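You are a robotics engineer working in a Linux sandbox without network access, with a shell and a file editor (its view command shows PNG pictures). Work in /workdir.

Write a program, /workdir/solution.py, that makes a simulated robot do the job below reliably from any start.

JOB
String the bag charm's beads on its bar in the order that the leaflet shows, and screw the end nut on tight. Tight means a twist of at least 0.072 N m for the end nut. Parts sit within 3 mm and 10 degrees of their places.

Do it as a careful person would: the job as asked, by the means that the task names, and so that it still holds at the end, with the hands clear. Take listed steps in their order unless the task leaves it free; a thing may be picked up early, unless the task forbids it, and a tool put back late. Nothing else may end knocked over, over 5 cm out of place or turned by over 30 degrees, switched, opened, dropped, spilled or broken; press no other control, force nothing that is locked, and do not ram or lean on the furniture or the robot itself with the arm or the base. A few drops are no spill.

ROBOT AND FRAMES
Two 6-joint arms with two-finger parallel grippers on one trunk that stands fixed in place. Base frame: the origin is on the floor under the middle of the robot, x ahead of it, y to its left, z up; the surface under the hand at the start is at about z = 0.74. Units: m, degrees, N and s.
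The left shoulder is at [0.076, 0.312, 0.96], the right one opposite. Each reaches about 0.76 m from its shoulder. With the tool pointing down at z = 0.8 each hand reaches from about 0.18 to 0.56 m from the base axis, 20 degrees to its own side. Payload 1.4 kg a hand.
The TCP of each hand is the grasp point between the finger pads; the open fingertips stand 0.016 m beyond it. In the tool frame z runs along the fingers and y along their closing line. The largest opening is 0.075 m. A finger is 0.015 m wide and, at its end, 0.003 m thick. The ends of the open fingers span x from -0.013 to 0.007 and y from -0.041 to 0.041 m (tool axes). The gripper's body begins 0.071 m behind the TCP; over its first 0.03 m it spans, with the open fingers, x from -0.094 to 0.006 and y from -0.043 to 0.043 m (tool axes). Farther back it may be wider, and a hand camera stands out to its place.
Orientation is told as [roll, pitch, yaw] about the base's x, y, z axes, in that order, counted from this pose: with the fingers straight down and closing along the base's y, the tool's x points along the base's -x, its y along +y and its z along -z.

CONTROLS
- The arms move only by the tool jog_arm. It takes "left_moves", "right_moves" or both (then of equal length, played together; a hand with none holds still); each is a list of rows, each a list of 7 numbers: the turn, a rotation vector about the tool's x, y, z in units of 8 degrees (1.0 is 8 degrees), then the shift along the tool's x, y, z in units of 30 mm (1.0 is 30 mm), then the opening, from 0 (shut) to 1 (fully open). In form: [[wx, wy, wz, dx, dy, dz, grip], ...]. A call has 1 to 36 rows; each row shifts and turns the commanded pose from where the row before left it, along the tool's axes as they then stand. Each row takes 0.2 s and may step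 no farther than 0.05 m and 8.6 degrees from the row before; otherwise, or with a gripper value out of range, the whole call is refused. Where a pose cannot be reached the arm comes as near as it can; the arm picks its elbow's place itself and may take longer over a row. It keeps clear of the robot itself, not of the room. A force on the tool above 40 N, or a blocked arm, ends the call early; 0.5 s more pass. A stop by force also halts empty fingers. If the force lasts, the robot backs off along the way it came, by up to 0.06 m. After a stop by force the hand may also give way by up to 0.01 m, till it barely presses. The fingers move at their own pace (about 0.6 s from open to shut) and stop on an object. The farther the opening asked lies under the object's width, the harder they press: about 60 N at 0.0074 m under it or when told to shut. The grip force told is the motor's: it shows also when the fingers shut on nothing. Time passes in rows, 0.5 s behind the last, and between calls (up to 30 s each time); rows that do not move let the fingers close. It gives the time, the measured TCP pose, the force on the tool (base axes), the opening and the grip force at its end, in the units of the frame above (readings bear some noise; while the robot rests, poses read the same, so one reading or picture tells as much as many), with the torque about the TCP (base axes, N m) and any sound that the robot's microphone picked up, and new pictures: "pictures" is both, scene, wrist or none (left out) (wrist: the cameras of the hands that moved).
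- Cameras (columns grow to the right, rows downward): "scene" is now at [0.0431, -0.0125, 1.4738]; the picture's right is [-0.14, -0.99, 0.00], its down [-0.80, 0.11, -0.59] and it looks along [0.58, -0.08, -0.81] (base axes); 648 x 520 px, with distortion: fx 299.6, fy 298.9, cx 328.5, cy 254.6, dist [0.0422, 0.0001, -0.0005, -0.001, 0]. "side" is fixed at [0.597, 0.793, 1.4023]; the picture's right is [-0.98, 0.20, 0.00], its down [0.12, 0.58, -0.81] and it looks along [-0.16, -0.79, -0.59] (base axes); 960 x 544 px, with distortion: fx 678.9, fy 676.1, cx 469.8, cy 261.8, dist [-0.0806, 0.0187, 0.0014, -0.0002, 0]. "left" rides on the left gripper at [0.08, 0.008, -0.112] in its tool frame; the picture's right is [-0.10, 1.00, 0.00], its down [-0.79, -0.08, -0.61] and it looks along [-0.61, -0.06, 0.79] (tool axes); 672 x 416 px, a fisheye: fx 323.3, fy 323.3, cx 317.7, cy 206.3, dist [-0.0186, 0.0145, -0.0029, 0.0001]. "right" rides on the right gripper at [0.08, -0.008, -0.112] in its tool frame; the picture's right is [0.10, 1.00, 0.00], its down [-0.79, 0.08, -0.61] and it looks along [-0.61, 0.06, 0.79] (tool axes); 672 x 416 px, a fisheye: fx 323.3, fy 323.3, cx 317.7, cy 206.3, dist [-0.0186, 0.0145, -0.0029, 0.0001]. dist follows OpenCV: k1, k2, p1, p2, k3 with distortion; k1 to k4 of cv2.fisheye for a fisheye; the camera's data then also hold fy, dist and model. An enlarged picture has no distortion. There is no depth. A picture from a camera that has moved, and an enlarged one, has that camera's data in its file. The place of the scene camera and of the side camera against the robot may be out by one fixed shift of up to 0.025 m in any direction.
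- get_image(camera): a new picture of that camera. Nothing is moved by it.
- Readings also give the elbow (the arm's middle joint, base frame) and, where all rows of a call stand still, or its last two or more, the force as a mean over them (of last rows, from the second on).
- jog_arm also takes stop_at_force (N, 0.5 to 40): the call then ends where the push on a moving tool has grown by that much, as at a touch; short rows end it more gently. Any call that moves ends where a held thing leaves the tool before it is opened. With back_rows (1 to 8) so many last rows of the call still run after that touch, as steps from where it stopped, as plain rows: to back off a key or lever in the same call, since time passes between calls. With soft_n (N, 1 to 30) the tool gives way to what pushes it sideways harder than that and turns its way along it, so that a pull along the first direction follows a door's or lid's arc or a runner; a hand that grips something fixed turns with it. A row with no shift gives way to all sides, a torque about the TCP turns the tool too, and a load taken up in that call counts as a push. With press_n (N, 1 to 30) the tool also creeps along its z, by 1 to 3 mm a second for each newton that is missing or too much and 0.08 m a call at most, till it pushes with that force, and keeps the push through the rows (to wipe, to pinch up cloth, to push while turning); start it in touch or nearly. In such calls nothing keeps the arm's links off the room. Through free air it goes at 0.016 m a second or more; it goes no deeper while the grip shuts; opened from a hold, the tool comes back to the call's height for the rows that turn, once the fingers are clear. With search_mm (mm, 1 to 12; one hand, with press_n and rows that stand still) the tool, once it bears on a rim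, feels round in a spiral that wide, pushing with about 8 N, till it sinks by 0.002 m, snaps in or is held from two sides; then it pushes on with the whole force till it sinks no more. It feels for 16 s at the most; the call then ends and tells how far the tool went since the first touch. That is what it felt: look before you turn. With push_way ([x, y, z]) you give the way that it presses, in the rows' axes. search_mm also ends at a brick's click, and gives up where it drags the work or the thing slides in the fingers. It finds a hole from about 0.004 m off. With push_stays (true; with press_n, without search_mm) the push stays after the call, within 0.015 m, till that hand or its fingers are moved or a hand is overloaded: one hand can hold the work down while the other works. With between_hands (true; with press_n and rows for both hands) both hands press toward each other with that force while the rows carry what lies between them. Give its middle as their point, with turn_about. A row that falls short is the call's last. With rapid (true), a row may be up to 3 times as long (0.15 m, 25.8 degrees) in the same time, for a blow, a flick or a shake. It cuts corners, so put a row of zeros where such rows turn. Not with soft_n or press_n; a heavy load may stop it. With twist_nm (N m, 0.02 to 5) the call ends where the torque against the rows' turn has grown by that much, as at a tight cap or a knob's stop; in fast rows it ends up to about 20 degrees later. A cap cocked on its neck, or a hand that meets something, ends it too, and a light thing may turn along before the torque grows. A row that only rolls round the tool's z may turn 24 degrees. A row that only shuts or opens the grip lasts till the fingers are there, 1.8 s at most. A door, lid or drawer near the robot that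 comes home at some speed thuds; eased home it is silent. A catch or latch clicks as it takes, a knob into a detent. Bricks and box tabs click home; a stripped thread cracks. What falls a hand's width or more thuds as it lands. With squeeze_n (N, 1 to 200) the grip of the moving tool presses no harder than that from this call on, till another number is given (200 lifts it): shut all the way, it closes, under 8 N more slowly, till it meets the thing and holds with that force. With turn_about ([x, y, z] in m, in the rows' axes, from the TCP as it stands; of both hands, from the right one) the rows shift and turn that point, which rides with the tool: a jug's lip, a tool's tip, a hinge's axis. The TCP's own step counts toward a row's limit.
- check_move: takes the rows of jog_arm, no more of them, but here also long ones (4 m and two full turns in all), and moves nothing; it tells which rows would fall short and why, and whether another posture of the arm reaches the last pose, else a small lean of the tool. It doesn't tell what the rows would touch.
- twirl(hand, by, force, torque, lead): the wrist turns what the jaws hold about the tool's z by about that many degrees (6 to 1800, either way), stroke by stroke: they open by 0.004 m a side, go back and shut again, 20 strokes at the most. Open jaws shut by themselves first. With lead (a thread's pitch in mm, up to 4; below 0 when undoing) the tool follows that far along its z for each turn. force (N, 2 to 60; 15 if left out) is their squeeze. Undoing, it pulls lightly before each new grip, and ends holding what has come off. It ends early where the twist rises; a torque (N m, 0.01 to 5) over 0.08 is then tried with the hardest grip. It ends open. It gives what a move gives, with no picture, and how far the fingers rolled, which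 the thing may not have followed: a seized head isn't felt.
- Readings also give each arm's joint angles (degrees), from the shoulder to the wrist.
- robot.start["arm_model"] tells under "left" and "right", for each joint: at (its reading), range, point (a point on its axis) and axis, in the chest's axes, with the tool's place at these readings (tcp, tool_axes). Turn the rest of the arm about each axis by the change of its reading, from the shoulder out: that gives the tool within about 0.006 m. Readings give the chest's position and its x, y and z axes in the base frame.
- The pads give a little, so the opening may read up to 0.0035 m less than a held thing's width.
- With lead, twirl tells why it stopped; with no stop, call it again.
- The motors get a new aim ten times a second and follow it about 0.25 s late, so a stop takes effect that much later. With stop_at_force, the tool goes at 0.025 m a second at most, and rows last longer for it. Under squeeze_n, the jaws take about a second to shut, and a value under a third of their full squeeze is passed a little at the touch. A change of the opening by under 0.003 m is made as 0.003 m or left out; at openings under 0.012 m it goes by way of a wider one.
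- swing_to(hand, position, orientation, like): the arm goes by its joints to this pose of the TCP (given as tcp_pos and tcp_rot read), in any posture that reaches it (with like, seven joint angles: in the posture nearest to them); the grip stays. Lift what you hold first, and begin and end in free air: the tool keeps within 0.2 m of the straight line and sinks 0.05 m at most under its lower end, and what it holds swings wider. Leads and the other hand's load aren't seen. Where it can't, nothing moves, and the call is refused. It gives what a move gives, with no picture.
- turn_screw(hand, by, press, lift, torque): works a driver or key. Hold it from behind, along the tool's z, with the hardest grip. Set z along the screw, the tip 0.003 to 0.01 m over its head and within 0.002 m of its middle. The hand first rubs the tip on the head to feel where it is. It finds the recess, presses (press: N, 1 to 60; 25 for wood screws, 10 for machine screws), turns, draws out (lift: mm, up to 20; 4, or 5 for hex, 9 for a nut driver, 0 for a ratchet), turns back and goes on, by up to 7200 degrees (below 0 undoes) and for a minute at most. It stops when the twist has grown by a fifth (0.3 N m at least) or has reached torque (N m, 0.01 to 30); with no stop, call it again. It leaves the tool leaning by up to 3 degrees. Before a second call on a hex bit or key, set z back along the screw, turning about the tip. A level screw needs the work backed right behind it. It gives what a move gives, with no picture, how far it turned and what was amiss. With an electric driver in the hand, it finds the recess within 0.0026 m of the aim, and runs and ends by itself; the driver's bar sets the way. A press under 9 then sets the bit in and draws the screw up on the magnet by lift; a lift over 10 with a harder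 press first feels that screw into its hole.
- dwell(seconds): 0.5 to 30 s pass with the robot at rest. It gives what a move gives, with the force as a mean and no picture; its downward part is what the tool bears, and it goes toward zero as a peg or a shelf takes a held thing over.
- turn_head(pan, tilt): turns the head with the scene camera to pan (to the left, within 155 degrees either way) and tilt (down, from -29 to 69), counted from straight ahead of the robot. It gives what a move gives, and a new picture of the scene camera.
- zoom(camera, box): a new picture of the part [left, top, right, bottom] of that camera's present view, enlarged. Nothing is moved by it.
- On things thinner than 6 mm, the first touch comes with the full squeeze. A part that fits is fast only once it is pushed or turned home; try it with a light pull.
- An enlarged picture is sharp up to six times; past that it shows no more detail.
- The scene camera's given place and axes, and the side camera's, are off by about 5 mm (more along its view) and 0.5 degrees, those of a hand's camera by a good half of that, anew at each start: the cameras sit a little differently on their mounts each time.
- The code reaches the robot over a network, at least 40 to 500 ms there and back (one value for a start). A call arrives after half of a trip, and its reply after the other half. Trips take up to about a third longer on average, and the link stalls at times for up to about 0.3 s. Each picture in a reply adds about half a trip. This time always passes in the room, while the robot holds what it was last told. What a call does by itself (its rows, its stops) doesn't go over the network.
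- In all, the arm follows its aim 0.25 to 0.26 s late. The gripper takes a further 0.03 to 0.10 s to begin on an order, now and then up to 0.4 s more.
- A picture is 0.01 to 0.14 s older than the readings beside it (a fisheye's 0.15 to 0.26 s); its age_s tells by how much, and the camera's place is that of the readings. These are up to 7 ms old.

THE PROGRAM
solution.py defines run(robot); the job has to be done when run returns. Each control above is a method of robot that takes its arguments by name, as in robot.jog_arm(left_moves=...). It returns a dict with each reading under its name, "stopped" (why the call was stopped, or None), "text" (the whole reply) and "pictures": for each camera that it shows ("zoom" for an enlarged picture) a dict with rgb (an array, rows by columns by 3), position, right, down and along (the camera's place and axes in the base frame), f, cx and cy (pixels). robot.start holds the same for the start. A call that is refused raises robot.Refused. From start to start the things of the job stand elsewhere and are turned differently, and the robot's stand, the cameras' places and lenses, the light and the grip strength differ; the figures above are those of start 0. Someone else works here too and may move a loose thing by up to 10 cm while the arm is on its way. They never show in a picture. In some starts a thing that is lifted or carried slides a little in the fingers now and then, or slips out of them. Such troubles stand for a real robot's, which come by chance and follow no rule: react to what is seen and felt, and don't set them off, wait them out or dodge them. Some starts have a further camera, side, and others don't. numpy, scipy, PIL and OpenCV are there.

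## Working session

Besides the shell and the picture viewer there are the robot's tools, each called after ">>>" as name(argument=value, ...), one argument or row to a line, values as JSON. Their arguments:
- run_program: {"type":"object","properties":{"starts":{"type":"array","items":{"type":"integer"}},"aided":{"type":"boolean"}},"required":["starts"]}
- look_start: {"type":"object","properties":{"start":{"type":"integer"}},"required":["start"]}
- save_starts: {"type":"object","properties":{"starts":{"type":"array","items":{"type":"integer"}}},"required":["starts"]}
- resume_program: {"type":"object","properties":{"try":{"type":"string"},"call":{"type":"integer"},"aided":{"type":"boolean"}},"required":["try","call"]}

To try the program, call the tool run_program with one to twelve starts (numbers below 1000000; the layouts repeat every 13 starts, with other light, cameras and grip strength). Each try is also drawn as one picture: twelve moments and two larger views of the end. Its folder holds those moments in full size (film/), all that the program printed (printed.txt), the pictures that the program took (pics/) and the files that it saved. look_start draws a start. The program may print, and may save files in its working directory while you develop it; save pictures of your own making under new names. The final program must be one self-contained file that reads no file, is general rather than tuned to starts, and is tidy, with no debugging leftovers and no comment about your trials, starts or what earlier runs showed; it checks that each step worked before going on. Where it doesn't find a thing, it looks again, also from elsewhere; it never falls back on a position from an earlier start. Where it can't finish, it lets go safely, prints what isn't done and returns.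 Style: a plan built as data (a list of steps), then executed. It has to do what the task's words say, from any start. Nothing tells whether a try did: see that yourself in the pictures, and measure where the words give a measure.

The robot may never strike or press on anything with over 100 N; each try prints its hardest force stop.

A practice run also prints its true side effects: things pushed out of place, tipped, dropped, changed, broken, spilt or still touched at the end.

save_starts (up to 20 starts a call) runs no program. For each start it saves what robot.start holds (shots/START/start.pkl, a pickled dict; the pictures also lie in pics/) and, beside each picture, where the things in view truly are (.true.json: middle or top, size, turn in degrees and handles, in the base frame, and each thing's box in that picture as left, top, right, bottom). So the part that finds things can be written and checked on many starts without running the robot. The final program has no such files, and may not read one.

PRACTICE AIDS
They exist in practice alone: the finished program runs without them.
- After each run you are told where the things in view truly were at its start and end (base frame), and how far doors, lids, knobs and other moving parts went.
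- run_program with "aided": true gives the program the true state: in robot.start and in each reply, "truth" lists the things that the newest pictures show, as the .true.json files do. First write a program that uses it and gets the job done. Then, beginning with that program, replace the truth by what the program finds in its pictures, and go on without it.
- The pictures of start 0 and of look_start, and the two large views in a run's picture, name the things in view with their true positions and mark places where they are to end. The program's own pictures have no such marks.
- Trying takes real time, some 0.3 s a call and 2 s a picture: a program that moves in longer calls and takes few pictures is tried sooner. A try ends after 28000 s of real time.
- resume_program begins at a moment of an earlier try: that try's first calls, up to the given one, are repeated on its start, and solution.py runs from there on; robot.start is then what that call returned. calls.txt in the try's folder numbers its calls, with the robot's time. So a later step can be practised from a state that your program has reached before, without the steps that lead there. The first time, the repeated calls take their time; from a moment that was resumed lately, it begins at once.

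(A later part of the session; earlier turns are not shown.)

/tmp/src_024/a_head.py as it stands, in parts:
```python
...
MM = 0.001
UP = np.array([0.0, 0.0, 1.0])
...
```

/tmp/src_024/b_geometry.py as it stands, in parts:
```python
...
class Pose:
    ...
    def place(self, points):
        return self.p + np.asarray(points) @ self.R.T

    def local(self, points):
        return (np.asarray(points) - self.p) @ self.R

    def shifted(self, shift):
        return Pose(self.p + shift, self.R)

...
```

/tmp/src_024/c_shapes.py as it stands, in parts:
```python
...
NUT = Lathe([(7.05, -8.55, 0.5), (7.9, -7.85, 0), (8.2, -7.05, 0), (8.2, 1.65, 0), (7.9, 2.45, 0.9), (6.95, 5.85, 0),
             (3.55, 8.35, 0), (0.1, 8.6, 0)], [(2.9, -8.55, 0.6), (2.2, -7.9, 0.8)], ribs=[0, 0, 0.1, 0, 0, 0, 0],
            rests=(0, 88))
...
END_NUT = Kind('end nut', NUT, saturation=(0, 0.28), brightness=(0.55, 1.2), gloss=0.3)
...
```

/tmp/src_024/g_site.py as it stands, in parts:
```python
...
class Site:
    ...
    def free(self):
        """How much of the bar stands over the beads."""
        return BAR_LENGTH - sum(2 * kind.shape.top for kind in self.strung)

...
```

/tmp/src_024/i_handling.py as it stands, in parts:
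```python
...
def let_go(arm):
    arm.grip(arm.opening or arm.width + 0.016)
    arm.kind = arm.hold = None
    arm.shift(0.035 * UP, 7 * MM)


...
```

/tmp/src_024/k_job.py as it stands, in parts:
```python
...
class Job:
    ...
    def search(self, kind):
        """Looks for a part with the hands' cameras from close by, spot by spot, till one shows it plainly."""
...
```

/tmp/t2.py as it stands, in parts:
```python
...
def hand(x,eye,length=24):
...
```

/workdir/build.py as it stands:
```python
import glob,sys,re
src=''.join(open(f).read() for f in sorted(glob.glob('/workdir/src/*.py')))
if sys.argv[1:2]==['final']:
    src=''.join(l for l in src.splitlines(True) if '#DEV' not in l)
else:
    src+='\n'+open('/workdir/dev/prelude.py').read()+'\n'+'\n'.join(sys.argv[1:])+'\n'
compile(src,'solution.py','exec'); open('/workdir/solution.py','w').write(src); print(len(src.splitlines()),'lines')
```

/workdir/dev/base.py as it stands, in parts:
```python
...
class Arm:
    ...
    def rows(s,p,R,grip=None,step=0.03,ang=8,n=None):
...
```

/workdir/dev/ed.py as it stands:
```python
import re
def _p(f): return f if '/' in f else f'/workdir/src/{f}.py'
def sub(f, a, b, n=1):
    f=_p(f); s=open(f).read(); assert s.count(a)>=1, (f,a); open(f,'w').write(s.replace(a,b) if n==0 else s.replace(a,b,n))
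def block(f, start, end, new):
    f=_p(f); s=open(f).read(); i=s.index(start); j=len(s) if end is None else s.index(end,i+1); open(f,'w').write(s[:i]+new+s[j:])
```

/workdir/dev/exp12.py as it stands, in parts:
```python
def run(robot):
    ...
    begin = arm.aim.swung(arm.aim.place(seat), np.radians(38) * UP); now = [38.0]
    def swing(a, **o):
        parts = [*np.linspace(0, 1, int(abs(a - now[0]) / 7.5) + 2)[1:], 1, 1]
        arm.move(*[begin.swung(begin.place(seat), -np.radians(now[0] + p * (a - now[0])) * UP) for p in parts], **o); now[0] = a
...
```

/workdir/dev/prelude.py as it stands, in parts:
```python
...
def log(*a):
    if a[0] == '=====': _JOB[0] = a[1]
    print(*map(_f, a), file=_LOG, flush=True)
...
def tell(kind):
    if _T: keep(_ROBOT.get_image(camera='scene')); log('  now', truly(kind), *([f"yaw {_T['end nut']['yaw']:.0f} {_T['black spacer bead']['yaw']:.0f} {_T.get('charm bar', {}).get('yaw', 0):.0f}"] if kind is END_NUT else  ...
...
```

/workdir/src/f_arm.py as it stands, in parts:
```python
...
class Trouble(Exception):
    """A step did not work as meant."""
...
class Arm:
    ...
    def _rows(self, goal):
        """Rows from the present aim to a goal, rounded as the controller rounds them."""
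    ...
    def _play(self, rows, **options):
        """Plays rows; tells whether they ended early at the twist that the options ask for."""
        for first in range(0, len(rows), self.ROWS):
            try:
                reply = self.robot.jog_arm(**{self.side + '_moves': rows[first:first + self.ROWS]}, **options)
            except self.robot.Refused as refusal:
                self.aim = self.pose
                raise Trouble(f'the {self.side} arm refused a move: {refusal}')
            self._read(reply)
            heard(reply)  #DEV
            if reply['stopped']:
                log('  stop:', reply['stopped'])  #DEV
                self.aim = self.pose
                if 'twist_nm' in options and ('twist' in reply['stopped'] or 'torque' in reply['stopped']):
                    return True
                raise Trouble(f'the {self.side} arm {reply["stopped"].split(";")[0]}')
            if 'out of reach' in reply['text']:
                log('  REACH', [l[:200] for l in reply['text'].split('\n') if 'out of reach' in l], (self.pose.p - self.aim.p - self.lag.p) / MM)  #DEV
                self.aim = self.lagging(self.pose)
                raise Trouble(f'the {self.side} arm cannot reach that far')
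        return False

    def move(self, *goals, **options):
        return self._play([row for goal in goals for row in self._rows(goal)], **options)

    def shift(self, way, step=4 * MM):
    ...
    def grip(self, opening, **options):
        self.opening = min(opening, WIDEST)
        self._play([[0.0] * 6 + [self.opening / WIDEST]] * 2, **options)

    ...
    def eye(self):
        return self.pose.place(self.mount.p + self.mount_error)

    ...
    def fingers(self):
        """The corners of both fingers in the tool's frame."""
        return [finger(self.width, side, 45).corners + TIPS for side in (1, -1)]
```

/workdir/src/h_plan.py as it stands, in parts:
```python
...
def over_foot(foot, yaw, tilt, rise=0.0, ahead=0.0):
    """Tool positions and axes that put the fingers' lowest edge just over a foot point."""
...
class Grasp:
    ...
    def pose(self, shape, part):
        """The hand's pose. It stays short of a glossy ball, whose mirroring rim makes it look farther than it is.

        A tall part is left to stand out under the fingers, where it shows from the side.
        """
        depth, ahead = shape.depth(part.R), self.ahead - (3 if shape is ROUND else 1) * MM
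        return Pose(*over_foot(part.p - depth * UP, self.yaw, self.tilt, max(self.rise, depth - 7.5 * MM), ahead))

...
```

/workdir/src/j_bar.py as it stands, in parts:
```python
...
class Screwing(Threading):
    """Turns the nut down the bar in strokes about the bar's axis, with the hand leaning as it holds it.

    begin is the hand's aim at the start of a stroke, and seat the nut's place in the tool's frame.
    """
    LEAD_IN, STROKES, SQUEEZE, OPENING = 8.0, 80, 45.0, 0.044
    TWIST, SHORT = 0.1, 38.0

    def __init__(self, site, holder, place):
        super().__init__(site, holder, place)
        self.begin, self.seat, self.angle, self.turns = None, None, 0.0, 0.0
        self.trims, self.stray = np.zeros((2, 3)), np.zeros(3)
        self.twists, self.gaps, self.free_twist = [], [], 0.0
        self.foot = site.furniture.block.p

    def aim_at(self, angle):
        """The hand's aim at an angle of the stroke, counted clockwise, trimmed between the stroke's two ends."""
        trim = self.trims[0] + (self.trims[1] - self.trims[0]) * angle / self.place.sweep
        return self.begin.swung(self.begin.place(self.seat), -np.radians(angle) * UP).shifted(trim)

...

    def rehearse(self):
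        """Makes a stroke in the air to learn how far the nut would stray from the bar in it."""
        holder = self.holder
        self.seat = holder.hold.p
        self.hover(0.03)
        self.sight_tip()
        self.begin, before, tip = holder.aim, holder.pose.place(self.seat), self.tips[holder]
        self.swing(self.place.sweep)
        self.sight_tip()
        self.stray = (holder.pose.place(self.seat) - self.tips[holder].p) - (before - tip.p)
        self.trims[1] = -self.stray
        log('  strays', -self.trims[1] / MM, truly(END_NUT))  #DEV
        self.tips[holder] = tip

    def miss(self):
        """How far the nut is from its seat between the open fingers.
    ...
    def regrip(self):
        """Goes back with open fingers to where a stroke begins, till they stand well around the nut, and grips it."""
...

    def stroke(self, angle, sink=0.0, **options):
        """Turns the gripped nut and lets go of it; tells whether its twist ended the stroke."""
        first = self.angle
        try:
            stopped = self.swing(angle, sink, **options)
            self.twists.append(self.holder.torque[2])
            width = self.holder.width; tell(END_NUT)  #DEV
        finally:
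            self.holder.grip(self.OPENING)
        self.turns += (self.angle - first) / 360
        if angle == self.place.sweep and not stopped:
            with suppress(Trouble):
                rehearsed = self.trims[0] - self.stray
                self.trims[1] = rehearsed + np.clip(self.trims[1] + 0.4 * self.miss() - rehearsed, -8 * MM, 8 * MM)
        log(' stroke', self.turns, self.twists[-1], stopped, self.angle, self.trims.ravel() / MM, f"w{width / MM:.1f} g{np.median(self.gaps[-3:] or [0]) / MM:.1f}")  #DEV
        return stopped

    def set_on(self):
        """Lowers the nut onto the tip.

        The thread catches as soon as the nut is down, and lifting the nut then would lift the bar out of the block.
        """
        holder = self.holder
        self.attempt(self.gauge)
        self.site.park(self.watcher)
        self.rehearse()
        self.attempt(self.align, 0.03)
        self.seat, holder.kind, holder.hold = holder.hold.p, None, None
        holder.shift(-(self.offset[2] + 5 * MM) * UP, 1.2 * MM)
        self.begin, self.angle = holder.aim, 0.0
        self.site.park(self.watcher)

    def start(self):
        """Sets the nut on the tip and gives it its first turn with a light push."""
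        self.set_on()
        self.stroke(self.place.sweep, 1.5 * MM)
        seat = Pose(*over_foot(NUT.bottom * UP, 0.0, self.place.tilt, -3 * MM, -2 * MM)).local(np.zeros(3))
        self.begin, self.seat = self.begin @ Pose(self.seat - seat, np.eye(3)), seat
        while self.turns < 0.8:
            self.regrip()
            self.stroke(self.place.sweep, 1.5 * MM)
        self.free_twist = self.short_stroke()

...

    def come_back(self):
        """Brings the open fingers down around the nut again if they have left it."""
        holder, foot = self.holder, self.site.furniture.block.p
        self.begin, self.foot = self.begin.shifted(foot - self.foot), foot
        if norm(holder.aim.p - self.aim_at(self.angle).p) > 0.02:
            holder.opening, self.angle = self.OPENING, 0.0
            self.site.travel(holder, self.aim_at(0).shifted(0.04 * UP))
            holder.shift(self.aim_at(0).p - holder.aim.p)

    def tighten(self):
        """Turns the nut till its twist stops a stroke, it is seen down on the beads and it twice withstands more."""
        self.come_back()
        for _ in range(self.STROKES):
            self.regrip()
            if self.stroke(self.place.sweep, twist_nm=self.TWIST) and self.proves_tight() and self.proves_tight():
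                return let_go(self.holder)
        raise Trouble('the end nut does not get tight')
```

```bash
cd /workdir && grep -h " stroke" runs/02[46]_*/log.txt | awk '$4=="True"{printf "%.1f\n",$2}' | sort -n | uniq -c | tr -s ' ' | tr '\n' ';'; python - <<'E'
exec(open('/workdir/dev/ed.py').read())
sub('j_bar','''    LEAD_IN, STROKES, SQUEEZE, OPENING = 8.0, 80, 45.0, 0.044
    TWIST, SHORT = 0.1, 38.0
''','''    LEAD_IN, PROBE, SHORT = 8.0, 18.0, 38.0
    STROKES, SQUEEZE, OPENING = 90, 45.0, 0.044
    TWIST, PROOFS = 0.12, 4
''')
sub('j_bar','''        self.twists, self.gaps, self.free_twist = [], [], 0.0
''','''        self.twists, self.gaps = [], []
''')
block('j_bar','    def swing(','    def rehearse(','''    def swing(self, angle, sink=0.0):
        """Turns the hand about the nut to an angle of the stroke, sinking on the way."""
        parts = [*np.linspace(0, 1, int(abs(angle - self.angle) / 7.5) + 2)[1:], 1, 1]
        way = [self.aim_at(self.angle + part * (angle - self.angle)).shifted(-part * sink * UP) for part in parts]
        self.angle = angle
        self.holder.move(*way)

''')
block('j_bar','    def stroke(','    def set_on(','''    def stroke(self, sink=0.0):
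        """Turns the gripped nut and lets go of it; tells whether it withstood the hand.

        The twist is read after the first degrees, as a tight nut soon slips in the fingers. The arm's own friction
        is in the reading, so it is compared with that of the strokes in which the nut ran free.
        """
        first = self.angle
        try:
            self.swing(self.PROBE)
            self.twists.append(self.holder.torque[2])
            withstands = self.twists[-1] - np.median(self.twists) > self.TWIST
            width = self.holder.width; tell(END_NUT)  #DEV
            self.swing(self.SHORT if withstands else self.place.sweep, sink)
            end = self.holder.torque[2]; tell(END_NUT)  #DEV
        finally:
            self.holder.grip(self.OPENING)
        self.turns += (self.angle - first) / 360
        if not withstands:
            with suppress(Trouble):
                rehearsed = self.trims[0] - self.stray
                self.trims[1] = rehearsed + np.clip(self.trims[1] + 0.4 * self.miss() - rehearsed, -8 * MM, 8 * MM)
        log(' stroke', self.turns, self.twists[-1], withstands, end, self.trims.ravel() / MM, f"w{width / MM:.1f} g{np.median(self.gaps[-3:] or [0]) / MM:.1f}")  #DEV
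        return withstands

''')
block('j_bar','        self.stroke(self.place.sweep, 1.5 * MM)\n        seat','    def come_back(','''        self.stroke(1.5 * MM)
        seat = Pose(*over_foot(NUT.bottom * UP, 0.0, self.place.tilt, -3 * MM, -2 * MM)).local(np.zeros(3))
        self.begin, self.seat = self.begin @ Pose(self.seat - seat, np.eye(3)), seat
        while self.turns < 0.8:
            self.regrip()
            self.stroke(1.5 * MM)

''')
block('j_bar','    def tighten(',None,'''    def tighten(self):
        """Turns the nut till it is seen down on the beads and has withstood several strokes in a row."""
        self.come_back()
        proofs = 0
        for _ in range(self.STROKES):
            self.regrip()
            proofs = proofs + 1 if self.stroke() else 0
            if proofs >= self.PROOFS and np.median(self.gaps[-3:]) < 2 * MM:
                return let_go(self.holder)
        raise Trouble('the end nut does not get tight')
''')
sub('f_arm','''        """Plays rows; tells whether they ended early at the twist that the options ask for."""
''','''        """Plays rows. Where the controller stops or cuts them short, the aim starts anew from the hand's pose."""
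''')
sub('f_arm','''                if 'twist_nm' in options and ('twist' in reply['stopped'] or 'torque' in reply['stopped']):
                    return True
''','')
sub('f_arm','''        return False

    def move(self, *goals, **options):
        return self._play([row for goal in goals for row in self._rows(goal)], **options)
''','''
    def move(self, *goals):
        self._play([row for goal in goals for row in self._rows(goal)])
''')
E
python build.py; grep -n "stop:" -B2 -A8 src/f_arm.py | head -30; grep -h "stop:" runs/02[2346]_*/log.txt | grep -v "torque grew" | sed 's/row [0-9]*/row N/' | sort | uniq -c | cut -c1-260
```

```text
 5 6.1; 6 6.2; 6 6.3; 5 6.4; 4 6.5; 8 6.6; 12 6.7; 7 6.8; 11 6.9; 11 7.0; 7 7.1; 5 7.2; 1 7.3; 2 7.4; 2 7.5; 1 7.6; 1 7.7; 1 7.8; 1 7.9;2048 lines
51-            heard(reply)  #DEV
52-            if reply['stopped']:
53:                log('  stop:', reply['stopped'])  #DEV
54-                self.aim = self.pose
55-                raise Trouble(f'the {self.side} arm {reply["stopped"].split(";")[0]}')
56-            if 'out of reach' in reply['text']:
57-                log('  REACH', [l[:200] for l in reply['text'].split('\n') if 'out of reach' in l], (self.pose.p - self.aim.p - self.lag.p) / MM)  #DEV
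58-                self.aim = self.lagging(self.pose)
59-                raise Trouble(f'the {self.side} arm cannot reach that far')
60-
61-    def move(self, *goals):
      2   stop: stopped in row N (right hand): the held thing left the tool; the commanded pose is now the measured one
```

>>> run_program(
  starts=[60,61,62,63,64,65,66,67],
  aided=true,
)

```text
start 60: the program ran to its end; ended at 1702 s after 860 calls; force stops 0; side effects: none; picture: runs/028_start60/film.png
truly, at the start (base frame, m): gold spacer bead middle [0.458, 0.173, 0.745], turned -71.0 degrees; teal round bead middle [0.492, -0.092, 0.76], turned -34.0 degrees; white hexagon bead middle [0.634, -0.19, 0.747], turned -59.0 degrees; pink melon bead middle [0.57, 0.182, 0.762], turned -90.0 degrees; yellow cube bead middle [0.458, 0.099, 0.748], turned 106.0 degrees; purple round bead middle [0.609, 0.263, 0.749], turned -77.0 degrees; black spacer bead middle [0.539, -0.255, 0.745], turned -58.0 degrees; end nut middle [0.531, -0.087, 0.76], turned -15.0 degrees; bead board middle [0.54, -0.165, 0.749], turned -90.0 degrees; red round bead middle [0.568, -0.14, 0.76], turned -90.0 degrees; charm bar middle [0.55, 0.005, 0.819], turned -90.0 degrees; beading block middle [0.55, 0.005, 0.756], turned -90.0 degrees; green hexagon bead middle [0.514, 0.108, 0.759], turned -90.0 degrees
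truly, at the end (base frame, m): gold spacer bead middle [0.55, 0.006, 0.781], turned -109.0 degrees; teal round bead middle [0.55, 0.005, 0.794], turned -45.0 degrees; white hexagon bead middle [0.55, 0.005, 0.81], turned -73.0 degrees; pink melon bead middle [0.55, 0.005, 0.828], turned -144.0 degrees; yellow cube bead middle [0.55, 0.006, 0.847], turned -38.0 degrees; purple round bead middle [0.55, 0.006, 0.863], turned 52.0 degrees; black spacer bead middle [0.55, 0.006, 0.877], turned 179.0 degrees; end nut middle [0.55, 0.005, 0.89], turned 118.0 degrees; bead board middle [0.541, -0.165, 0.749], turned -90.0 degrees; bead board middle [0.541, 0.158, 0.749], turned -90.0 degrees; green hexagon bead middle [0.513, 0.108, 0.759], turned -90.0 degrees
The charm is finished.

start 61: the program ran to its end; ended at 9011 s after 6495 calls; force stops 0; side effects: none; picture: runs/028_start61/film.png
truly, at the start (base frame, m): gold spacer bead middle [0.547, 0.186, 0.757], turned 6.0 degrees; teal round bead middle [0.556, -0.075, 0.748], turned 15.0 degrees; white hexagon bead middle [0.522, -0.242, 0.759], turned 18.0 degrees; pink melon bead middle [0.588, 0.113, 0.762], turned 179.0 degrees; yellow cube bead middle [0.578, 0.237, 0.76], turned 48.0 degrees; purple round bead middle [0.501, 0.246, 0.76], turned -15.0 degrees; black spacer bead middle [0.449, -0.16, 0.745], turned -90.0 degrees; end nut middle [0.571, -0.233, 0.76], turned 78.0 degrees; bead board middle [0.54, -0.165, 0.749], turned -90.0 degrees; red round bead middle [0.568, -0.14, 0.76], turned -90.0 degrees; charm bar middle [0.55, 0.005, 0.819], turned -90.0 degrees; beading block middle [0.55, 0.005, 0.756], turned -90.0 degrees; green hexagon bead middle [0.513, 0.117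, 0.759], turned -95.0 degrees
truly, at the end (base frame, m): gold spacer bead middle [0.549, 0.005, 0.781], turned -50.0 degrees; teal round bead middle [0.55, 0.004, 0.794], turned -97.0 degrees; white hexagon bead middle [0.55, 0.004, 0.81], turned 0.0 degrees; pink melon bead middle [0.55, 0.004, 0.828], turned 109.0 degrees; yellow cube bead middle [0.551, 0.005, 0.847], turned -72.0 degrees; purple round bead middle [0.549, 0.004, 0.863], turned 173.0 degrees; black spacer bead middle [0.549, 0.004, 0.877], turned -62.0 degrees; end nut middle [0.549, 0.004, 0.89], turned 155.0 degrees; bead board middle [0.54, -0.165, 0.749], turned -90.0 degrees; green hexagon bead middle [0.513, 0.117, 0.759], turned -95.0 degrees; bead board middle [0.545, 0.164, 0.749], turned -95.0 degrees
Trying to string the black spacer bead: the cameras do not agree on where the black spacer bead is.
Trying to screw the end nut tight: the end nut does not get tight.
Trying to screw the end nut tight: the end nut does not get tight.
Trying to screw the end nut tight: the end nut does not get tight.
Trying to screw the end nut tight: the end nut does not get tight.
Trying to screw the end nut tight: the end nut does not get tight.
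Trying to screw the end nut tight: the end nut does not get tight.
Not done: screw the end nut tight.

start 62: the program ran to its end; ended at 1237 s after 830 calls; force stops 0; side effects: none; picture: runs/028_start62/film.png
truly, at the start (base frame, m): gold spacer bead middle [0.568, 0.232, 0.757], turned 132.0 degrees; teal round bead middle [0.503, -0.102, 0.76], turned 98.0 degrees; white hexagon bead middle [0.486, -0.209, 0.747], turned -43.0 degrees; pink melon bead middle [0.569, 0.144, 0.762], turned -39.0 degrees; yellow cube bead middle [0.553, 0.195, 0.76], turned -90.0 degrees; purple round bead middle [0.635, 0.286, 0.749], turned -121.0 degrees; black spacer bead middle [0.502, -0.025, 0.745], turned -92.0 degrees; end nut middle [0.561, -0.243, 0.748], turned 175.0 degrees
truly, at the end (base frame, m): gold spacer bead middle [0.55, 0.055, 0.781], turned 89.0 degrees; teal round bead middle [0.549, 0.055, 0.794], turned -166.0 degrees; white hexagon bead middle [0.55, 0.055, 0.81], turned -175.0 degrees; pink melon bead middle [0.549, 0.056, 0.828], turned -102.0 degrees; yellow cube bead middle [0.549, 0.056, 0.847], turned -125.0 degrees; purple round bead middle [0.55, 0.056, 0.863], turned 133.0 degrees; black spacer bead middle [0.549, 0.056, 0.877], turned -146.0 degrees; end nut middle [0.55, 0.055, 0.89], turned -63.0 degrees; bead board middle [0.54, -0.115, 0.749], turned -90.0 degrees; bead board middle [0.524, 0.22, 0.749], turned -90.0 degrees; green hexagon bead middle [0.496, 0.17, 0.759], turned -90.0 degrees
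The charm is finished.

start 63: the program ran to its end; ended at 1438 s after 768 calls; force stops 0; side effects: none; picture: runs/028_start63/film.png
truly, at the start (base frame, m): gold spacer bead middle [0.469, 0.26, 0.747], turned -96.0 degrees; teal round bead middle [0.508, -0.137, 0.76], turned -87.0 degrees; white hexagon bead middle [0.59, 0.014, 0.759], turned -170.0 degrees; pink melon bead middle [0.563, 0.357, 0.762], turned 47.0 degrees; yellow cube bead middle [0.568, 0.295, 0.76], turned 17.0 degrees; purple round bead middle [0.571, 0.179, 0.749], turned -146.0 degrees; black spacer bead middle [0.514, -0.08, 0.757], turned -79.0 degrees; end nut middle [0.53, -0.025, 0.76], turned 39.0 degrees; green hexagon bead middle [0.511, 0.242, 0.759], turned -94.0 degrees
truly, at the end (base frame, m): gold spacer bead middle [0.55, 0.105, 0.781], turned -154.0 degrees; teal round bead middle [0.55, 0.105, 0.794], turned -101.0 degrees; white hexagon bead middle [0.55, 0.105, 0.81], turned 135.0 degrees; pink melon bead middle [0.55, 0.105, 0.828], turned -25.0 degrees; yellow cube bead middle [0.55, 0.105, 0.847], turned -125.0 degrees; purple round bead middle [0.549, 0.105, 0.863], turned 142.0 degrees; black spacer bead middle [0.55, 0.105, 0.877], turned -85.0 degrees; end nut middle [0.55, 0.105, 0.89], turned 165.0 degrees; green hexagon bead middle [0.511, 0.242, 0.759], turned -94.0 degrees; bead board middle [0.543, 0.29, 0.749], turned -94.0 degrees; bead board middle [0.54, -0.065, 0.749], turned -90.0 degrees
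Trying to string the purple round bead: the purple round bead is not where it was seen.
The charm is finished.

start 64: the program ran to its end; ended at 1445 s after 828 calls; force stops 0; side effects: none; picture: runs/028_start64/film.png
truly, at the start (base frame, m): gold spacer bead middle [0.54, 0.121, 0.757], turned 176.0 degrees; teal round bead middle [0.419, -0.111, 0.749], turned -88.0 degrees; white hexagon bead middle [0.463, -0.315, 0.747], turned -118.0 degrees; pink melon bead middle [0.559, 0.169, 0.762], turned -157.0 degrees; yellow cube bead middle [0.614, 0.057, 0.748], turned 102.0 degrees; purple round bead middle [0.445, 0.187, 0.748], turned 138.0 degrees; black spacer bead middle [0.548, -0.135, 0.757], turned -52.0 degrees; end nut middle [0.536, -0.179, 0.76], turned 37.0 degrees; charm bar middle [0.55, -0.045, 0.819], turned -90.0 degrees; bead board middle [0.541, -0.207, 0.749], turned -94.0 degrees; red round bead middle [0.571, -0.184, 0.76], turned -94.0 degrees; beading block middle [0.55, -0.045, 0.756], turned -90.0 degrees; green hexagon bead middle [0.514, 0.076, 0.759], turned -92.0 degrees; bead board middle [0.543, 0.125, 0.749], turned -92.0 degrees
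truly, at the end (base frame, m): gold spacer bead middle [0.55, -0.045, 0.781], turned 171.0 degrees; teal round bead middle [0.55, -0.045, 0.794], turned -8.0 degrees; white hexagon bead middle [0.55, -0.045, 0.81], turned -74.0 degrees; pink melon bead middle [0.55, -0.045, 0.828], turned 171.0 degrees; yellow cube bead middle [0.551, -0.045, 0.847], turned -121.0 degrees; purple round bead middle [0.55, -0.045, 0.863], turned 88.0 degrees; black spacer bead middle [0.55, -0.045, 0.877], turned 146.0 degrees; end nut middle [0.55, -0.045, 0.89], turned 173.0 degrees; bead board middle [0.543, 0.125, 0.749], turned -92.0 degrees; green hexagon bead middle [0.514, 0.076, 0.759], turned -92.0 degrees; bead board middle [0.541, -0.207, 0.749], turned -94.0 degrees
Trying to screw the end nut tight: the right arm stopped in row 12 (right hand): the held thing left the tool.
The charm is finished.

start 65: the program ran to its end; ended at 1183 s after 816 calls; force stops 0; side effects: none; picture: runs/028_start65/film.png
truly, at the start (base frame, m): gold spacer bead middle [0.56, 0.209, 0.757], turned -131.0 degrees; teal round bead middle [0.568, -0.19, 0.76], turned 21.0 degrees; white hexagon bead middle [0.528, -0.19, 0.759], turned -69.0 degrees; pink melon bead middle [0.551, 0.113, 0.762], turned 86.0 degrees; yellow cube bead middle [0.581, 0.294, 0.748], turned 105.0 degrees; purple round bead middle [0.484, 0.22, 0.76], turned 172.0 degrees; black spacer bead middle [0.471, -0.129, 0.745], turned -89.0 degrees; end nut middle [0.482, -0.178, 0.76], turned -144.0 degrees
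truly, at the end (base frame, m): gold spacer bead middle [0.55, 0.005, 0.781], turned -162.0 degrees; teal round bead middle [0.55, 0.005, 0.794], turned 23.0 degrees; white hexagon bead middle [0.55, 0.005, 0.81], turned -76.0 degrees; pink melon bead middle [0.55, 0.005, 0.828], turned 80.0 degrees; yellow cube bead middle [0.551, 0.005, 0.847], turned 86.0 degrees; purple round bead middle [0.55, 0.005, 0.863], turned 172.0 degrees; black spacer bead middle [0.55, 0.005, 0.877], turned 82.0 degrees; end nut middle [0.55, 0.005, 0.89], turned -21.0 degrees; bead board middle [0.54, -0.166, 0.749], turned -90.0 degrees; bead board middle [0.54, 0.175, 0.749], turned -90.0 degrees; green hexagon bead middle [0.512, 0.125, 0.759], turned -90.0 degrees
The charm is finished.

start 66: the program ran to its end; ended at 1591 s after 990 calls; force stops 0; side effects: none; picture: runs/028_start66/film.png
truly, at the start (base frame, m): gold spacer bead middle [0.542, 0.15, 0.757], turned 75.0 degrees; teal round bead middle [0.624, -0.177, 0.749], turned -33.0 degrees; white hexagon bead middle [0.592, -0.086, 0.749], turned 101.0 degrees; pink melon bead middle [0.525, 0.25, 0.762], turned 155.0 degrees; yellow cube bead middle [0.474, 0.27, 0.76], turned 86.0 degrees; purple round bead middle [0.577, 0.136, 0.76], turned -70.0 degrees; black spacer bead middle [0.469, -0.185, 0.747], turned 91.0 degrees; end nut middle [0.487, -0.021, 0.748], turned -117.0 degrees; bead board middle [0.529, -0.143, 0.749], turned -80.0 degrees; red round bead middle [0.553, -0.114, 0.76], turned -80.0 degrees; charm bar middle [0.55, 0.055, 0.819], turned -90.0 degrees; beading block middle [0.55, 0.055, 0.756], turned -90.0 degrees; green hexagon bead middle [0.498, 0.154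, 0.759], turned -90.0 degrees
truly, at the end (base frame, m): gold spacer bead middle [0.55, 0.055, 0.781], turned 60.0 degrees; teal round bead middle [0.55, 0.055, 0.794], turned 93.0 degrees; white hexagon bead middle [0.55, 0.055, 0.81], turned 33.0 degrees; pink melon bead middle [0.55, 0.055, 0.828], turned 110.0 degrees; yellow cube bead middle [0.55, 0.054, 0.847], turned -17.0 degrees; purple round bead middle [0.55, 0.054, 0.863], turned -152.0 degrees; black spacer bead middle [0.549, 0.055, 0.877], turned -96.0 degrees; end nut middle [0.55, 0.055, 0.89], turned -140.0 degrees; bead board middle [0.529, -0.143, 0.749], turned -80.0 degrees; bead board middle [0.527, 0.203, 0.749], turned -91.0 degrees; red round bead middle [0.553, -0.114, 0.76], turned -80.0 degrees; green hexagon bead middle [0.499, 0.153, 0.759], turned -91.0 degrees
Trying to string the teal round bead: the teal round bead is not where it was seen.
Trying to string the black spacer bead: no hand can take the black spacer bead where it lies.
Trying to string the black spacer bead: the black spacer bead is not where it was seen.
The charm is finished.

start 67: the program ran to its end; ended at 10708 s after 5996 calls; force stops 0; side effects: none; picture: runs/028_start67/film.png
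truly, at the start (base frame, m): gold spacer bead middle [0.553, 0.285, 0.757], turned 126.0 degrees; teal round bead middle [0.427, 0.01, 0.748], turned 35.0 degrees; white hexagon bead middle [0.555, -0.175, 0.747], turned -42.0 degrees; pink melon bead middle [0.583, 0.327, 0.762], turned 2.0 degrees; yellow cube bead middle [0.555, 0.222, 0.76], turned 40.0 degrees; purple round bead middle [0.468, 0.225, 0.748], turned -147.0 degrees; black spacer bead middle [0.511, 0.042, 0.745], turned 87.0 degrees; end nut middle [0.643, -0.067, 0.748], turned -97.0 degrees; green hexagon bead middle [0.512, 0.227, 0.759], turned -93.0 degrees; bead board middle [0.542, 0.275, 0.749], turned -93.0 degrees; charm bar middle [0.55, 0.105, 0.819], turned -90.0 degrees; beading block middle [0.55, 0.105, 0.756], turned -90.0 degrees
truly, at the end (base frame, m): gold spacer bead middle [0.543, 0.101, 0.781], turned -24.0 degrees; teal round bead middle [0.542, 0.101, 0.794], turned -77.0 degrees; white hexagon bead middle [0.543, 0.102, 0.81], turned -121.0 degrees; pink melon bead middle [0.543, 0.102, 0.828], turned -176.0 degrees; yellow cube bead middle [0.544, 0.103, 0.847], turned -135.0 degrees; purple round bead middle [0.543, 0.101, 0.863], turned -116.0 degrees; black spacer bead middle [0.543, 0.102, 0.877], turned -178.0 degrees; end nut middle [0.543, 0.102, 0.89], turned 49.0 degrees; bead board middle [0.54, -0.065, 0.749], turned -90.0 degrees; bead board middle [0.542, 0.275, 0.749], turned -93.0 degrees; green hexagon bead middle [0.512, 0.227, 0.759], turned -93.0 degrees
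Trying to screw the end nut tight: the end nut does not get tight.
Trying to screw the end nut tight: the end nut does not get tight.
Trying to screw the end nut tight: the end nut does not get tight.
Trying to screw the end nut tight: the end nut does not get tight.
Trying to screw the end nut tight: the end nut does not get tight.
Trying to screw the end nut tight: the end nut does not get tight.
Not done: screw the end nut tight.
```

```bash
cd /workdir; cat > /tmp/yw.py <<'E'
import glob,re,sys,numpy as np
def strokes(f):
    L=open(f).read().split('===== nut')[-1].split('\n'); rows=[]; prev=None; pt=0; tot=0; seen=[]
    for l in L:
        m=re.search(r'now T\[\d+, -?\d+, (\d+)\]\|(\d+) yaw (\S+) (\S+) (\S+)',l)
        if m: seen.append(np.array([float(m[k]) for k in (3,4,5)]))
        if l.startswith(' stroke'):
            w=l.split(); t=float(w[1]); hand=(t-pt)*360; pt=t; cur=seen[-1]
            d=-((cur-prev+180)%360-180) if prev is not None else np.array([hand,0,0]); tot+=d[0]
            rows.append(dict(hand=hand,nut=d[0],spacer=d[1],bar=d[2],tot=tot/360,probe=float(w[2]),held=w[3]=='True',end=float(w[4]),gap=float(w[-1][1:]),w=float(w[-2][1:]),line=l)); prev=cur
    return rows
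if __name__=='__main__':
  for f in sorted(glob.glob(f'/workdir/runs/{sys.argv[1]}_*/log.txt')):
    R=strokes(f); k=next((i for i,r in enumerate(R) if r['tot']>5.9),len(R)); free=[r['probe'] for r in R[1:k]]
    print(f.split('/')[-2],len(R),f"nut {R[-1]['tot']:.2f} free {np.percentile(free,[0,50,100]).round(2)} w{np.median([r['w'] for r in R]):.1f}")
    print('   ',' '.join(f"{r['nut']:.0f}/{r['spacer']:.0f}:{r['probe']*100:.0f}{'*' if r['held'] else ''},{r['end']*100:.0f}" for r in R[k:k+int(sys.argv[2])]), 'gap',R[-1]['gap'])
E
python /tmp/yw.py 028 30; grep -h "HEARD" runs/028_*/log.txt | sort | uniq -c
```

```text
028_start60 43 nut 6.77 free [-0.02  0.03  0.08] w14.8
    72/43:7,8 68/9:3,1 70/70:9,8 59/9:14,4 64/37:4,12 46/21:6,29 -0/-0:16*,32 -0/-0:16*,30 -0/-0:12,29 1/-0:13,30 -1/2:25*,31 -0/2:24*,25 1/6:21*,22 -1/-0:19*,30 gap 0.6
028_start61 544 nut 6.98 free [-0.02  0.04  0.07] w14.7
    81/84:3,1 76/26:8,7 78/18:9,7 81/19:11,9 72/3:5,19 -0/-0:17*,23 -0/-0:15,20 -0/-0:15,16 -0/-0:7,17 -0/-0:10,18 -0/-0:20*,25 -0/-0:14,15 -0/1:20*,23 -0/-0:16,22 -0/-0:15,21 -0/1:19*,21 -0/-0:18*,21 -0/-0:17,19 -0/-0:12,13 -0/1:19*,28 -0/-1:12,17 -0/-0:12,20 -0/1:18,18 -0/1:20*,28 -0/-0:12,16 -0/-0:17,14 -1/-0:13,8 1/-0:16,17 -0/1:18,17 -0/-0:12,17 gap 0.5
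028_start62 34 nut 6.76 free [-0.01  0.04  0.07] w14.8
    81/1:4,0 83/82:4,7 68/1:5,1 80/56:14,10 39/1:8,12 2/2:22*,8 -1/-1:30*,14 -0/-0:22*,11 -0/1:30*,9 gap 1.0
028_start63 34 nut 6.78 free [-0.02  0.04  0.09] w14.8
    81/84:4,5 81/59:2,5 82/35:8,8 82/77:6,10 62/6:8,19 -0/-0:32*,18 -0/-0:33*,16 -0/-0:27*,15 -0/1:24*,25 gap 0.7
028_start64 34 nut 6.76 free [-0.03  0.02  0.04] w14.8
    82/8:3,4 79/11:3,1 81/41:3,6 100/7:2,3 35/1:5,11 -0/-0:34*,24 -0/-0:32*,14 1/1:31*,19 -1/-0:36*,22 gap 0.3
028_start65 47 nut 6.77 free [0.   0.04 0.08] w14.8
    60/1:5,3 40/1:11,3 52/20:5,4 1/-0:15,15 50/6:6,11 47/9:0,6 35/-0:6,7 48/22:11,7 21/2:6,23 -0/-0:22*,20 -0/-0:27*,20 -0/1:27*,18 -0/-0:29*,19 gap 0.5
028_start66 35 nut 6.96 free [0.   0.03 0.08] w14.8
    81/45:3,5 80/39:8,7 80/51:7,12 68/-0:7,8 76/11:2,26 -0/-0:31*,16 -0/1:27*,26 -0/-0:27*,19 -0/-0:21*,15 gap 0.9
028_start67 544 nut 6.96 free [-0.01  0.04  0.07] w14.7
    81/80:6,3 81/50:6,4 62/8:8,4 80/80:7,8 -0/1:23*,15 57/2:6,1 28/28:13,27 -0/1:15,29 -0/-0:11,27 1/1:7,27 -2/-2:18*,16 2/2:13,22 -0/-0:9,23 -1/-0:20*,20 -0/-0:18*,18 -1/-1:19*,14 2/1:16,28 -1/-1:19*,15 1/1:18,22 -1/-0:24*,17 1/1:16,24 -0/-0:8,25 -0/1:8,20 -0/-1:25*,19 -0/4:18,22 -0/-1:16,25 -0/1:19,25 -0/-1:17,12 -0/1:17,22 -0/-0:19,25 gap 0.3
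     10   HEARD heard: thud ['heard']
```

```bash
cd /workdir && python - <<'E'
import sys,glob,numpy as np
sys.path.insert(0,'/tmp'); from yw import strokes
for f in sorted(glob.glob('runs/028_*/log.txt')):
    R=strokes(f); T=np.array([[r['probe'],r['end']] for r in R]); rise=(T-np.median(T[:15],0)).max(1)
    stuck=np.array([r['tot']>R[-1]['tot']-0.02 and r['nut']<4 for r in R]); last=np.array([r['tot']>5.9 for r in R])&~stuck
    print(f[14:17],'early max',rise[~stuck&~last][1:].max().round(2),'contact',rise[last].round(2),'stuck',np.percentile(rise[stuck],[0,5,25,50]).round(2),f'{(rise[stuck]>0.09).mean():.2f}')
exec(open('/workdir/dev/ed.py').read())
sub('j_bar','''    LEAD_IN, PROBE, SHORT = 8.0, 18.0, 38.0
    STROKES, SQUEEZE, OPENING = 90, 45.0, 0.044
    TWIST, PROOFS = 0.12, 4
''','''    LEAD_IN, PROBE, MOST_TURNS = 8.0, 18.0, 13
    SQUEEZE, OPENING, TWIST = 45.0, 0.044, 0.09
''')
block('j_bar','    def stroke(','    def set_on(','''    def stroke(self, sink=0.0):
        """Turns the gripped nut and lets go of it; tells whether it resisted with more than the twist asked for.

        The twist is read early and at the end, as a tight nut slips in the fingers. The arm's own friction is in
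        the readings, so they are compared with those of the first strokes, in which the nut ran free.
        """
        self.turns += (self.place.sweep - self.angle) / 360
        try:
            self.swing(self.PROBE)
            early = self.holder.torque[2]
            self.swing(self.place.sweep, sink)
            self.twists.append((early, self.holder.torque[2]))
            width = self.holder.width; tell(END_NUT)  #DEV
        finally:
            self.holder.grip(self.OPENING)
        with suppress(Trouble):
            rehearsed = self.trims[0] - self.stray
            self.trims[1] = rehearsed + np.clip(self.trims[1] + 0.4 * self.miss() - rehearsed, -8 * MM, 8 * MM)
        log(' stroke', self.turns, early, (self.twists[-1] - np.median(self.twists[:15], 0)).max() > self.TWIST, self.twists[-1][1], self.trims.ravel() / MM, f"w{width / MM:.1f} g{np.median(self.gaps[-3:] or [0]) / MM:.1f}")  #DEV
        return (self.twists[-1] - np.median(self.twists[:15], 0)).max() > self.TWIST

''')
block('j_bar','    def tighten(',None,'''    def tighten(self):
        """Turns the nut till it is seen down on the beads and has resisted a whole turn of strokes.

        The twist already rises at times while the nut draws the beads together, which takes less than a turn.
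        """
        resisted = 0.0
        while self.turns < self.MOST_TURNS:
            self.come_back()
            self.regrip()
            resisted = max(0.0, resisted + (1 if self.stroke() else -1) * (self.place.sweep - self.LEAD_IN))
            if resisted >= 360 and np.median(self.gaps[-3:]) < 2 * MM:
                return let_go(self.holder)
        raise Trouble('the end nut does not get tight')
''')
E
python build.py; grep -B12 -A6 "held thing" runs/028_start64/log.txt | cut -c1-130 | head -40; grep -h "^!-\|REACH" runs/028_*/log.txt | sort | uniq -c
```

```text
60/ early max 0.05 contact [0.04 0.   0.06 0.11 0.08 0.25] stuck [0.18 0.19 0.24 0.26] 1.00
61/ early max 0.04 contact [0.   0.05 0.06 0.08 0.14 0.18 0.15 0.12 0.12 0.13 0.2  0.11 0.18 0.17
 0.16 0.16 0.16 0.14 0.09 0.23 0.12 0.15 0.15 0.23 0.11 0.14 0.1  0.13
 0.15 0.12 0.1  0.18 0.15 0.15 0.11 0.11 0.15 0.18 0.15 0.13 0.12 0.14
 0.17 0.12 0.21 0.09 0.15 0.11 0.15 0.16 0.17 0.13 0.11 0.12 0.1  0.13
 0.17 0.11 0.09 0.16 0.18 0.14 0.11 0.12 0.13 0.14 0.12 0.11 0.19 0.11
 0.13 0.12 0.18 0.13 0.14 0.14 0.17 0.11 0.12 0.13 0.11 0.12 0.12 0.1
 0.13 0.16 0.21 0.14 0.12 0.16 0.16 0.13 0.2  0.14 0.13 0.17 0.13 0.16
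 0.16 0.23 0.12 0.17 0.16 0.14 0.16 0.16 0.16 0.21 0.14 0.16 0.18 0.12
 0.2  0.2  0.07 0.14 0.15 0.12 0.16 0.16 0.18 0.14 0.19 0.16 0.16 0.16
 0.19 0.24 0.19 0.17 0.18 0.18 0.17 0.17 0.15 0.18 0.2  0.18 0.19 0.11
 0.13 0.16 0.17 0.17 0.16 0.17 0.17 0.18 0.16 0.21 0.18 0.18 0.19 0.13
 0.13 0.16 0.15 0.2  0.16 0.14 0.14 0.19 0.2  0.2  0.11 0.17 0.18 0.19
 0.15 0.18 0.17 0.18 0.18 0.16 0.2  0.14 0.2  0.19 0.13 0.18 0.15 0.17
 0.17 0.19 0.15 0.22 0.18 0.19 0.2  0.23 0.23 0.19 0.17 0.18 0.15 0.19
 0.2  0.19 0.2  0.17 0.22 0.15 0.2  0.2  0.17 0.17 0.15 0.2  0.13 0.15
 0.19 0.25 0.22 0.16 0.19 0.22 0.2  0.16 0.23 0.17 0.21 0.18 0.21 0.19
 0.21 0.22 0.22 0.14 0.19 0.14 0.19 0.22 0.2  0.21 0.16 0.15 0.17 0.22
 0.2  0.15 0.23 0.2  0.21 0.2  0.18 0.2  0.2  0.16 0.22 0.17 0.22 0.17
 0.21 0.21 0.27 0.17 0.16 0.13 0.2  0.17 0.2  0.17 0.2  0.17 0.22 0.16
 0.19 0.24 0.16 0.25 0.2  0.19 0.15 0.2  0.12 0.25 0.18] stuck [0.08 0.16 0.19 0.2 ] 1.00
62/ early max 0.09 contact [-0.01  0.05  0.    0.09  0.1 ] stuck [0.17 0.17 0.17 0.21] 1.00
63/ early max 0.08 contact [0.02 0.02 0.05 0.07 0.16] stuck [0.22 0.22 0.23 0.26] 1.00
64/ early max 0.06 contact [0.04 0.02 0.06 0.03 0.11] stuck [0.3  0.3  0.31 0.32] 1.00
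65/ early max 0.05 contact [0.01 0.07 0.01 0.12 0.08 0.03 0.04 0.07 0.2 ] stuck [0.18 0.19 0.22 0.23] 1.00
66/ early max 0.07 contact [0.03 0.05 0.1  0.06 0.24] stuck [0.17 0.18 0.22 0.24] 1.00
67/ early max 0.03 contact [0.02 0.02 0.04 0.04 0.19 0.02 0.23 0.25 0.23 0.23 0.14 0.18 0.19 0.16
 0.14 0.15 0.24 0.15 0.18 0.2  0.2  0.21 0.16 0.21 0.18 0.21 0.21 0.13
 0.18 0.21 0.18 0.18 0.18 0.15 0.26 0.18 0.2  0.16 0.22 0.18 0.19 0.18
 0.25 0.17 0.25 0.17 0.22 0.17 0.19 0.21 0.21 0.19 0.23 0.19 0.14 0.21
 0.18 0.15 0.21 0.2  0.17 0.22 0.2  0.23 0.23 0.19 0.17 0.22 0.14 0.21
 0.2  0.22 0.18 0.1  0.28 0.13 0.23 0.21 0.21 0.24 0.24 0.18 0.25 0.24
 0.19 0.12 0.21 0.19 0.24 0.25 0.25 0.19 0.17 0.23 0.21 0.28 0.24 0.27
 0.27 0.25 0.23 0.23 0.24 0.25 0.21 0.25 0.27 0.28 0.21 0.25 0.3  0.21
 0.2  0.22 0.27 0.29 0.25 0.28 0.26 0.24 0.27 0.21 0.26 0.3  0.32 0.24
 0.25 0.29 0.27 0.25 0.22 0.22 0.28 0.28 0.24 0.32 0.2  0.28 0.23 0.22
 0.26 0.27 0.26 0.24 0.23 0.24 0.28 0.3  0.25 0.2  0.23 0.3  0.25 0.23
 0.23 0.24 0.12 0.28 0.22 0.25 0.2  0.21 0.23 0.23 0.21 0.18 0.22 0.24
 0.23 0.21 0.29 0.24 0.23 0.23 0.28 0.25 0.21 0.16 0.18 0.23 0.26 0.25
 0.21 0.22 0.25 0.26 0.19 0.23 0.25 0.28 0.25 0.2  0.24 0.22 0.17 0.19
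 0.26 0.26 0.26 0.24 0.23 0.21 0.25 0.27 0.26 0.24 0.34 0.23 0.27 0.34
 0.19 0.31 0.2  0.32 0.29 0.28 0.31 0.23 0.31 0.25 0.27 0.34 0.24 0.21
 0.2  0.25 0.27 0.25 0.23 0.24 0.19 0.2  0.25 0.21 0.26 0.2  0.21 0.25
 0.25 0.2  0.15 0.23 0.18 0.19 0.24 0.24 0.28 0.19 0.2  0.24 0.21 0.22
 0.22 0.24 0.22 0.17 0.24 0.22 0.26 0.09 0.16 0.18 0.18 0.23 0.18 0.24
 0.27 0.2  0.18 0.23 0.15 0.27 0.32 0.2  0.26 0.28 0.26 0.29 0.24 0.24
 0.26 0.28 0.15 0.29 0.34 0.25 0.34 0.26 0.32 0.27 0.26 0.24 0.24 0.22
 0.24 0.2  0.26 0.29 0.27 0.25 0.27 0.27 0.21 0.22 0.28 0.23 0.18 0.25
 0.23 0.22 0.22 0.24 0.16 0.22 0.27 0.2  0.25 0.3  0.26 0.23 0.24 0.21
 0.27 0.27 0.29 0.28 0.23 0.24 0.26 0.24 0.23 0.22 0.23 0.24 0.22 0.22
 0.29 0.27 0.2  0.18 0.2  0.21 0.23 0.23 0.17 0.13 0.21 0.24 0.21 0.19
 0.18 0.18 0.23 0.24 0.24 0.27 0.21 0.29 0.21 0.23 0.24 0.25 0.15 0.24
 0.27 0.32 0.22 0.25 0.22 0.22 0.18 0.19 0.2 ] stuck [0.04 0.11 0.17 0.2 ] 0.99
2047 lines
   459 nut 40/0.77 [-0.5  0.9 -1. ] T[550, -45, 890]|0
 stroke 6.17 0.03 False 0.01 [-3.2  0.4  3.5  1.9  2.2  2.9] w14.8 g0.3
   460 crown 41/0.58 [-1.5  0.8  2.5]
   461 nut 36/0.71 [-0.6  1.  -0.1] T[550, -45, 890]|0
  now T[550, -46, 890]|1 yaw 18 -166 -91
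  now T[550, -49, 890]|2 yaw -53 154 -91
   462 crown 40/0.57 [-1.9 -1.8  3.6]
   463 nut 43/0.79 [-1.6 -1.4  0.9] T[550, -45, 890]|0
 stroke 6.4 0.03 False 0.06 [-3.5  0.8  3.4  1.3  1.6  3.3] w14.8 g0.4
   464 crown 32/0.52 [-0.1  1.3  3.1]
   465 nut 37/0.71 [0.3 1.  0.3] T[550, -45, 890]|0
  now T[550, -45, 890]|0 yaw -63 154 -91
  stop: stopped in row 12 (right hand): the held thing left the tool; the commanded pose is now the measured one
!! the right arm stopped in row 12 (right hand): the held thing left the tool
regroup [2.8 2.2 0. ] 2 2
survey gre37 red21 end10 end10
   466 crown 40/0.57 [-0.6 -1.8  3.5]
   467 nut 36/0.69 [ 0.8 -1.7  0.9] T[550, -45, 890]|0
  now T[550, -45, 890]|0 yaw -94 153 -91
  now T[550, -48, 890]|1 yaw -153 147 -92
      1 !- the cameras do not agree on where the black spacer bead is
      1 !- the other hand's camera does not show the right fingers
      1 !- the teal round bead would not settle over the bar
      1 !- the yellow cube bead does not go over the tip
```

```bash
cd /workdir && python - <<'E'
exec(open('/workdir/dev/ed.py').read())
sub('j_bar','''        resisted = 0.0
        while self.turns < self.MOST_TURNS:
            self.come_back()
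''','''        self.come_back()
        resisted = 0.0
        while self.turns < self.MOST_TURNS:
''')
E
for f in 026_start53 028_start66; do sed -n '/===== black/,/===== nut/p' runs/$f/log.txt | grep -vE "jaws|side|bar |gauge|hold|fol" | cut -c1-130 | head -24; done; grep -B22 -m1 "do not agree" runs/028_start61/log.txt | grep -E "gauge|side|jaws|bar" | cut -c1-90
```

```text
===== black spacer bead
!! no hand can take the black spacer bead where it lies
regroup [ 0.  -0.7  0. ] 2 2
survey gre35 end23 red21 bla16 bla15 bla14 end8 bla8 end7 end7 bla6 end6
 grasp right 8.58 45 4 -3 3.49 False
   223 rec 40/0.57 True
 seen [-6.9  1.7  3.1] 88.35 T[469, -185, 747]|90
 grasp right 9.72 45 4 -3 2.78 False
  miss [ 0.6  0.2 -0.6]
  left [0.2 0.2 1. ]
  put [ 0.3 -0.3  0.7] -36 -33
  touch [ 0.5  0.3 -0.2  0.4 -0.8  0.2  2.   2.6]
  now T[301, -263, 745]|0
 grasp left -52.55 40 0 0 0.15 False
   229 rec 41/0.60 True
 seen [ 2.5 -6.9  5.2] 1.35 T[301, -263, 745]|0
 grasp left -66 40 0 0 -1.12 True
  miss [-1.1 -0.6 -0.7]
  left [-0.8 -0.3 -0.2]
   253 stack 17/0.37 [-0.  -1.6 -3.1] 0
  now T[551, 55, 877]|0
===== nut
===== black spacer bead
!! no hand can take the black spacer bead where it lies
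regroup [1.1 1.8 0. ] 2 2
survey gre38 end24 bla21 red21 bla20 bla18 end8 end6
 grasp right 88.28 45 0 0 0.57 False
   316 rec 6/0.42 True
   317 rec 5/0.49 True
   318 rec 2/0.37 True
!! the black spacer bead is not where it was seen
regroup [-1.8 -1.2 -0. ] 2 2
survey gre36 end26 bla21 red20 bla14 bla7 end7 end6
 grasp right 5.11 45 4 -3 4.15 False
   319 rec 43/0.62 True
 seen [-11.7   2.9   3.8] 88.36 T[469, -185, 747]|90
 grasp right 7.52 45 4 -3 2.79 False
  miss [-0.  -0.4 -2. ]
  left [ 0.2 -0.5  1.5]
  put [ 0.3 -0.3  0.7] -36 -33
  touch [ 0.  -1.1  0.6  0.3  0.2 -0.5  0.8  2.8]
  now T[301, -265, 745]|0
 grasp left -56.91 45 0 0 0.2 False
   323 rec 40/0.60 True
 seen [ 4.5 -9.8  4.1] 1.56 T[301, -265, 745]|0
 grasp left -66 40 0 0 -1.13 True
   399 side -2/0.06 1.13 1.61
   400 bar 47/0.32 [-3.  -1.6  0.8]
   401 bar 49/0.49 [-0.   0.1 -0.1]
  gauge [ 5.1  2.2 10.5] [-3.9  3.7] T[555, 7, 906]|179 d-1.6 DOUBT
   403 jaws 18/0.41 [ 1.1  0.5 -0.1] [-1.2  0.2  8.2]
   404 side -0/0.04 -2.87 2.15
   405 bar 42/0.21 [ 0.4  0.8 -0.4]
   406 bar 47/0.46 [-0.1 -0.  -0. ]
  gauge [ 6.1  2.8 19.1] [-4.   4.6] T[556, 8, 913]|179 d-0.5 DOUBT
   408 jaws 17/0.40 [-2.5 -1.   3.2] [0.1 0.7 0.4]
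   409 side 13/0.68 2.24 0.92
   410 bar 39/0.15 [ 0.2  0.2 -0.2]
   411 bar 49/0.53 [ 0.1 -0.   0.1]
  gauge [ 7.8  3.6 25.7] [-1.8  0.6] T[557, 8, 919]|179 d0.1 
   413 jaws 25/0.49 [ 3.   1.9 -3.5] [-5.5 -1.6 -5.5]
   414 side 0/0.00 -0 2.94
   415 bar 60/0.55 [-3.  -2.2  2.3]
   416 bar 54/0.56 [-0.1 -0.   0. ]
  gauge [-0.3  1.5  4.8] [-3.3  3.2] T[549, 6, 898]|179 d0.9 DOUBT
```

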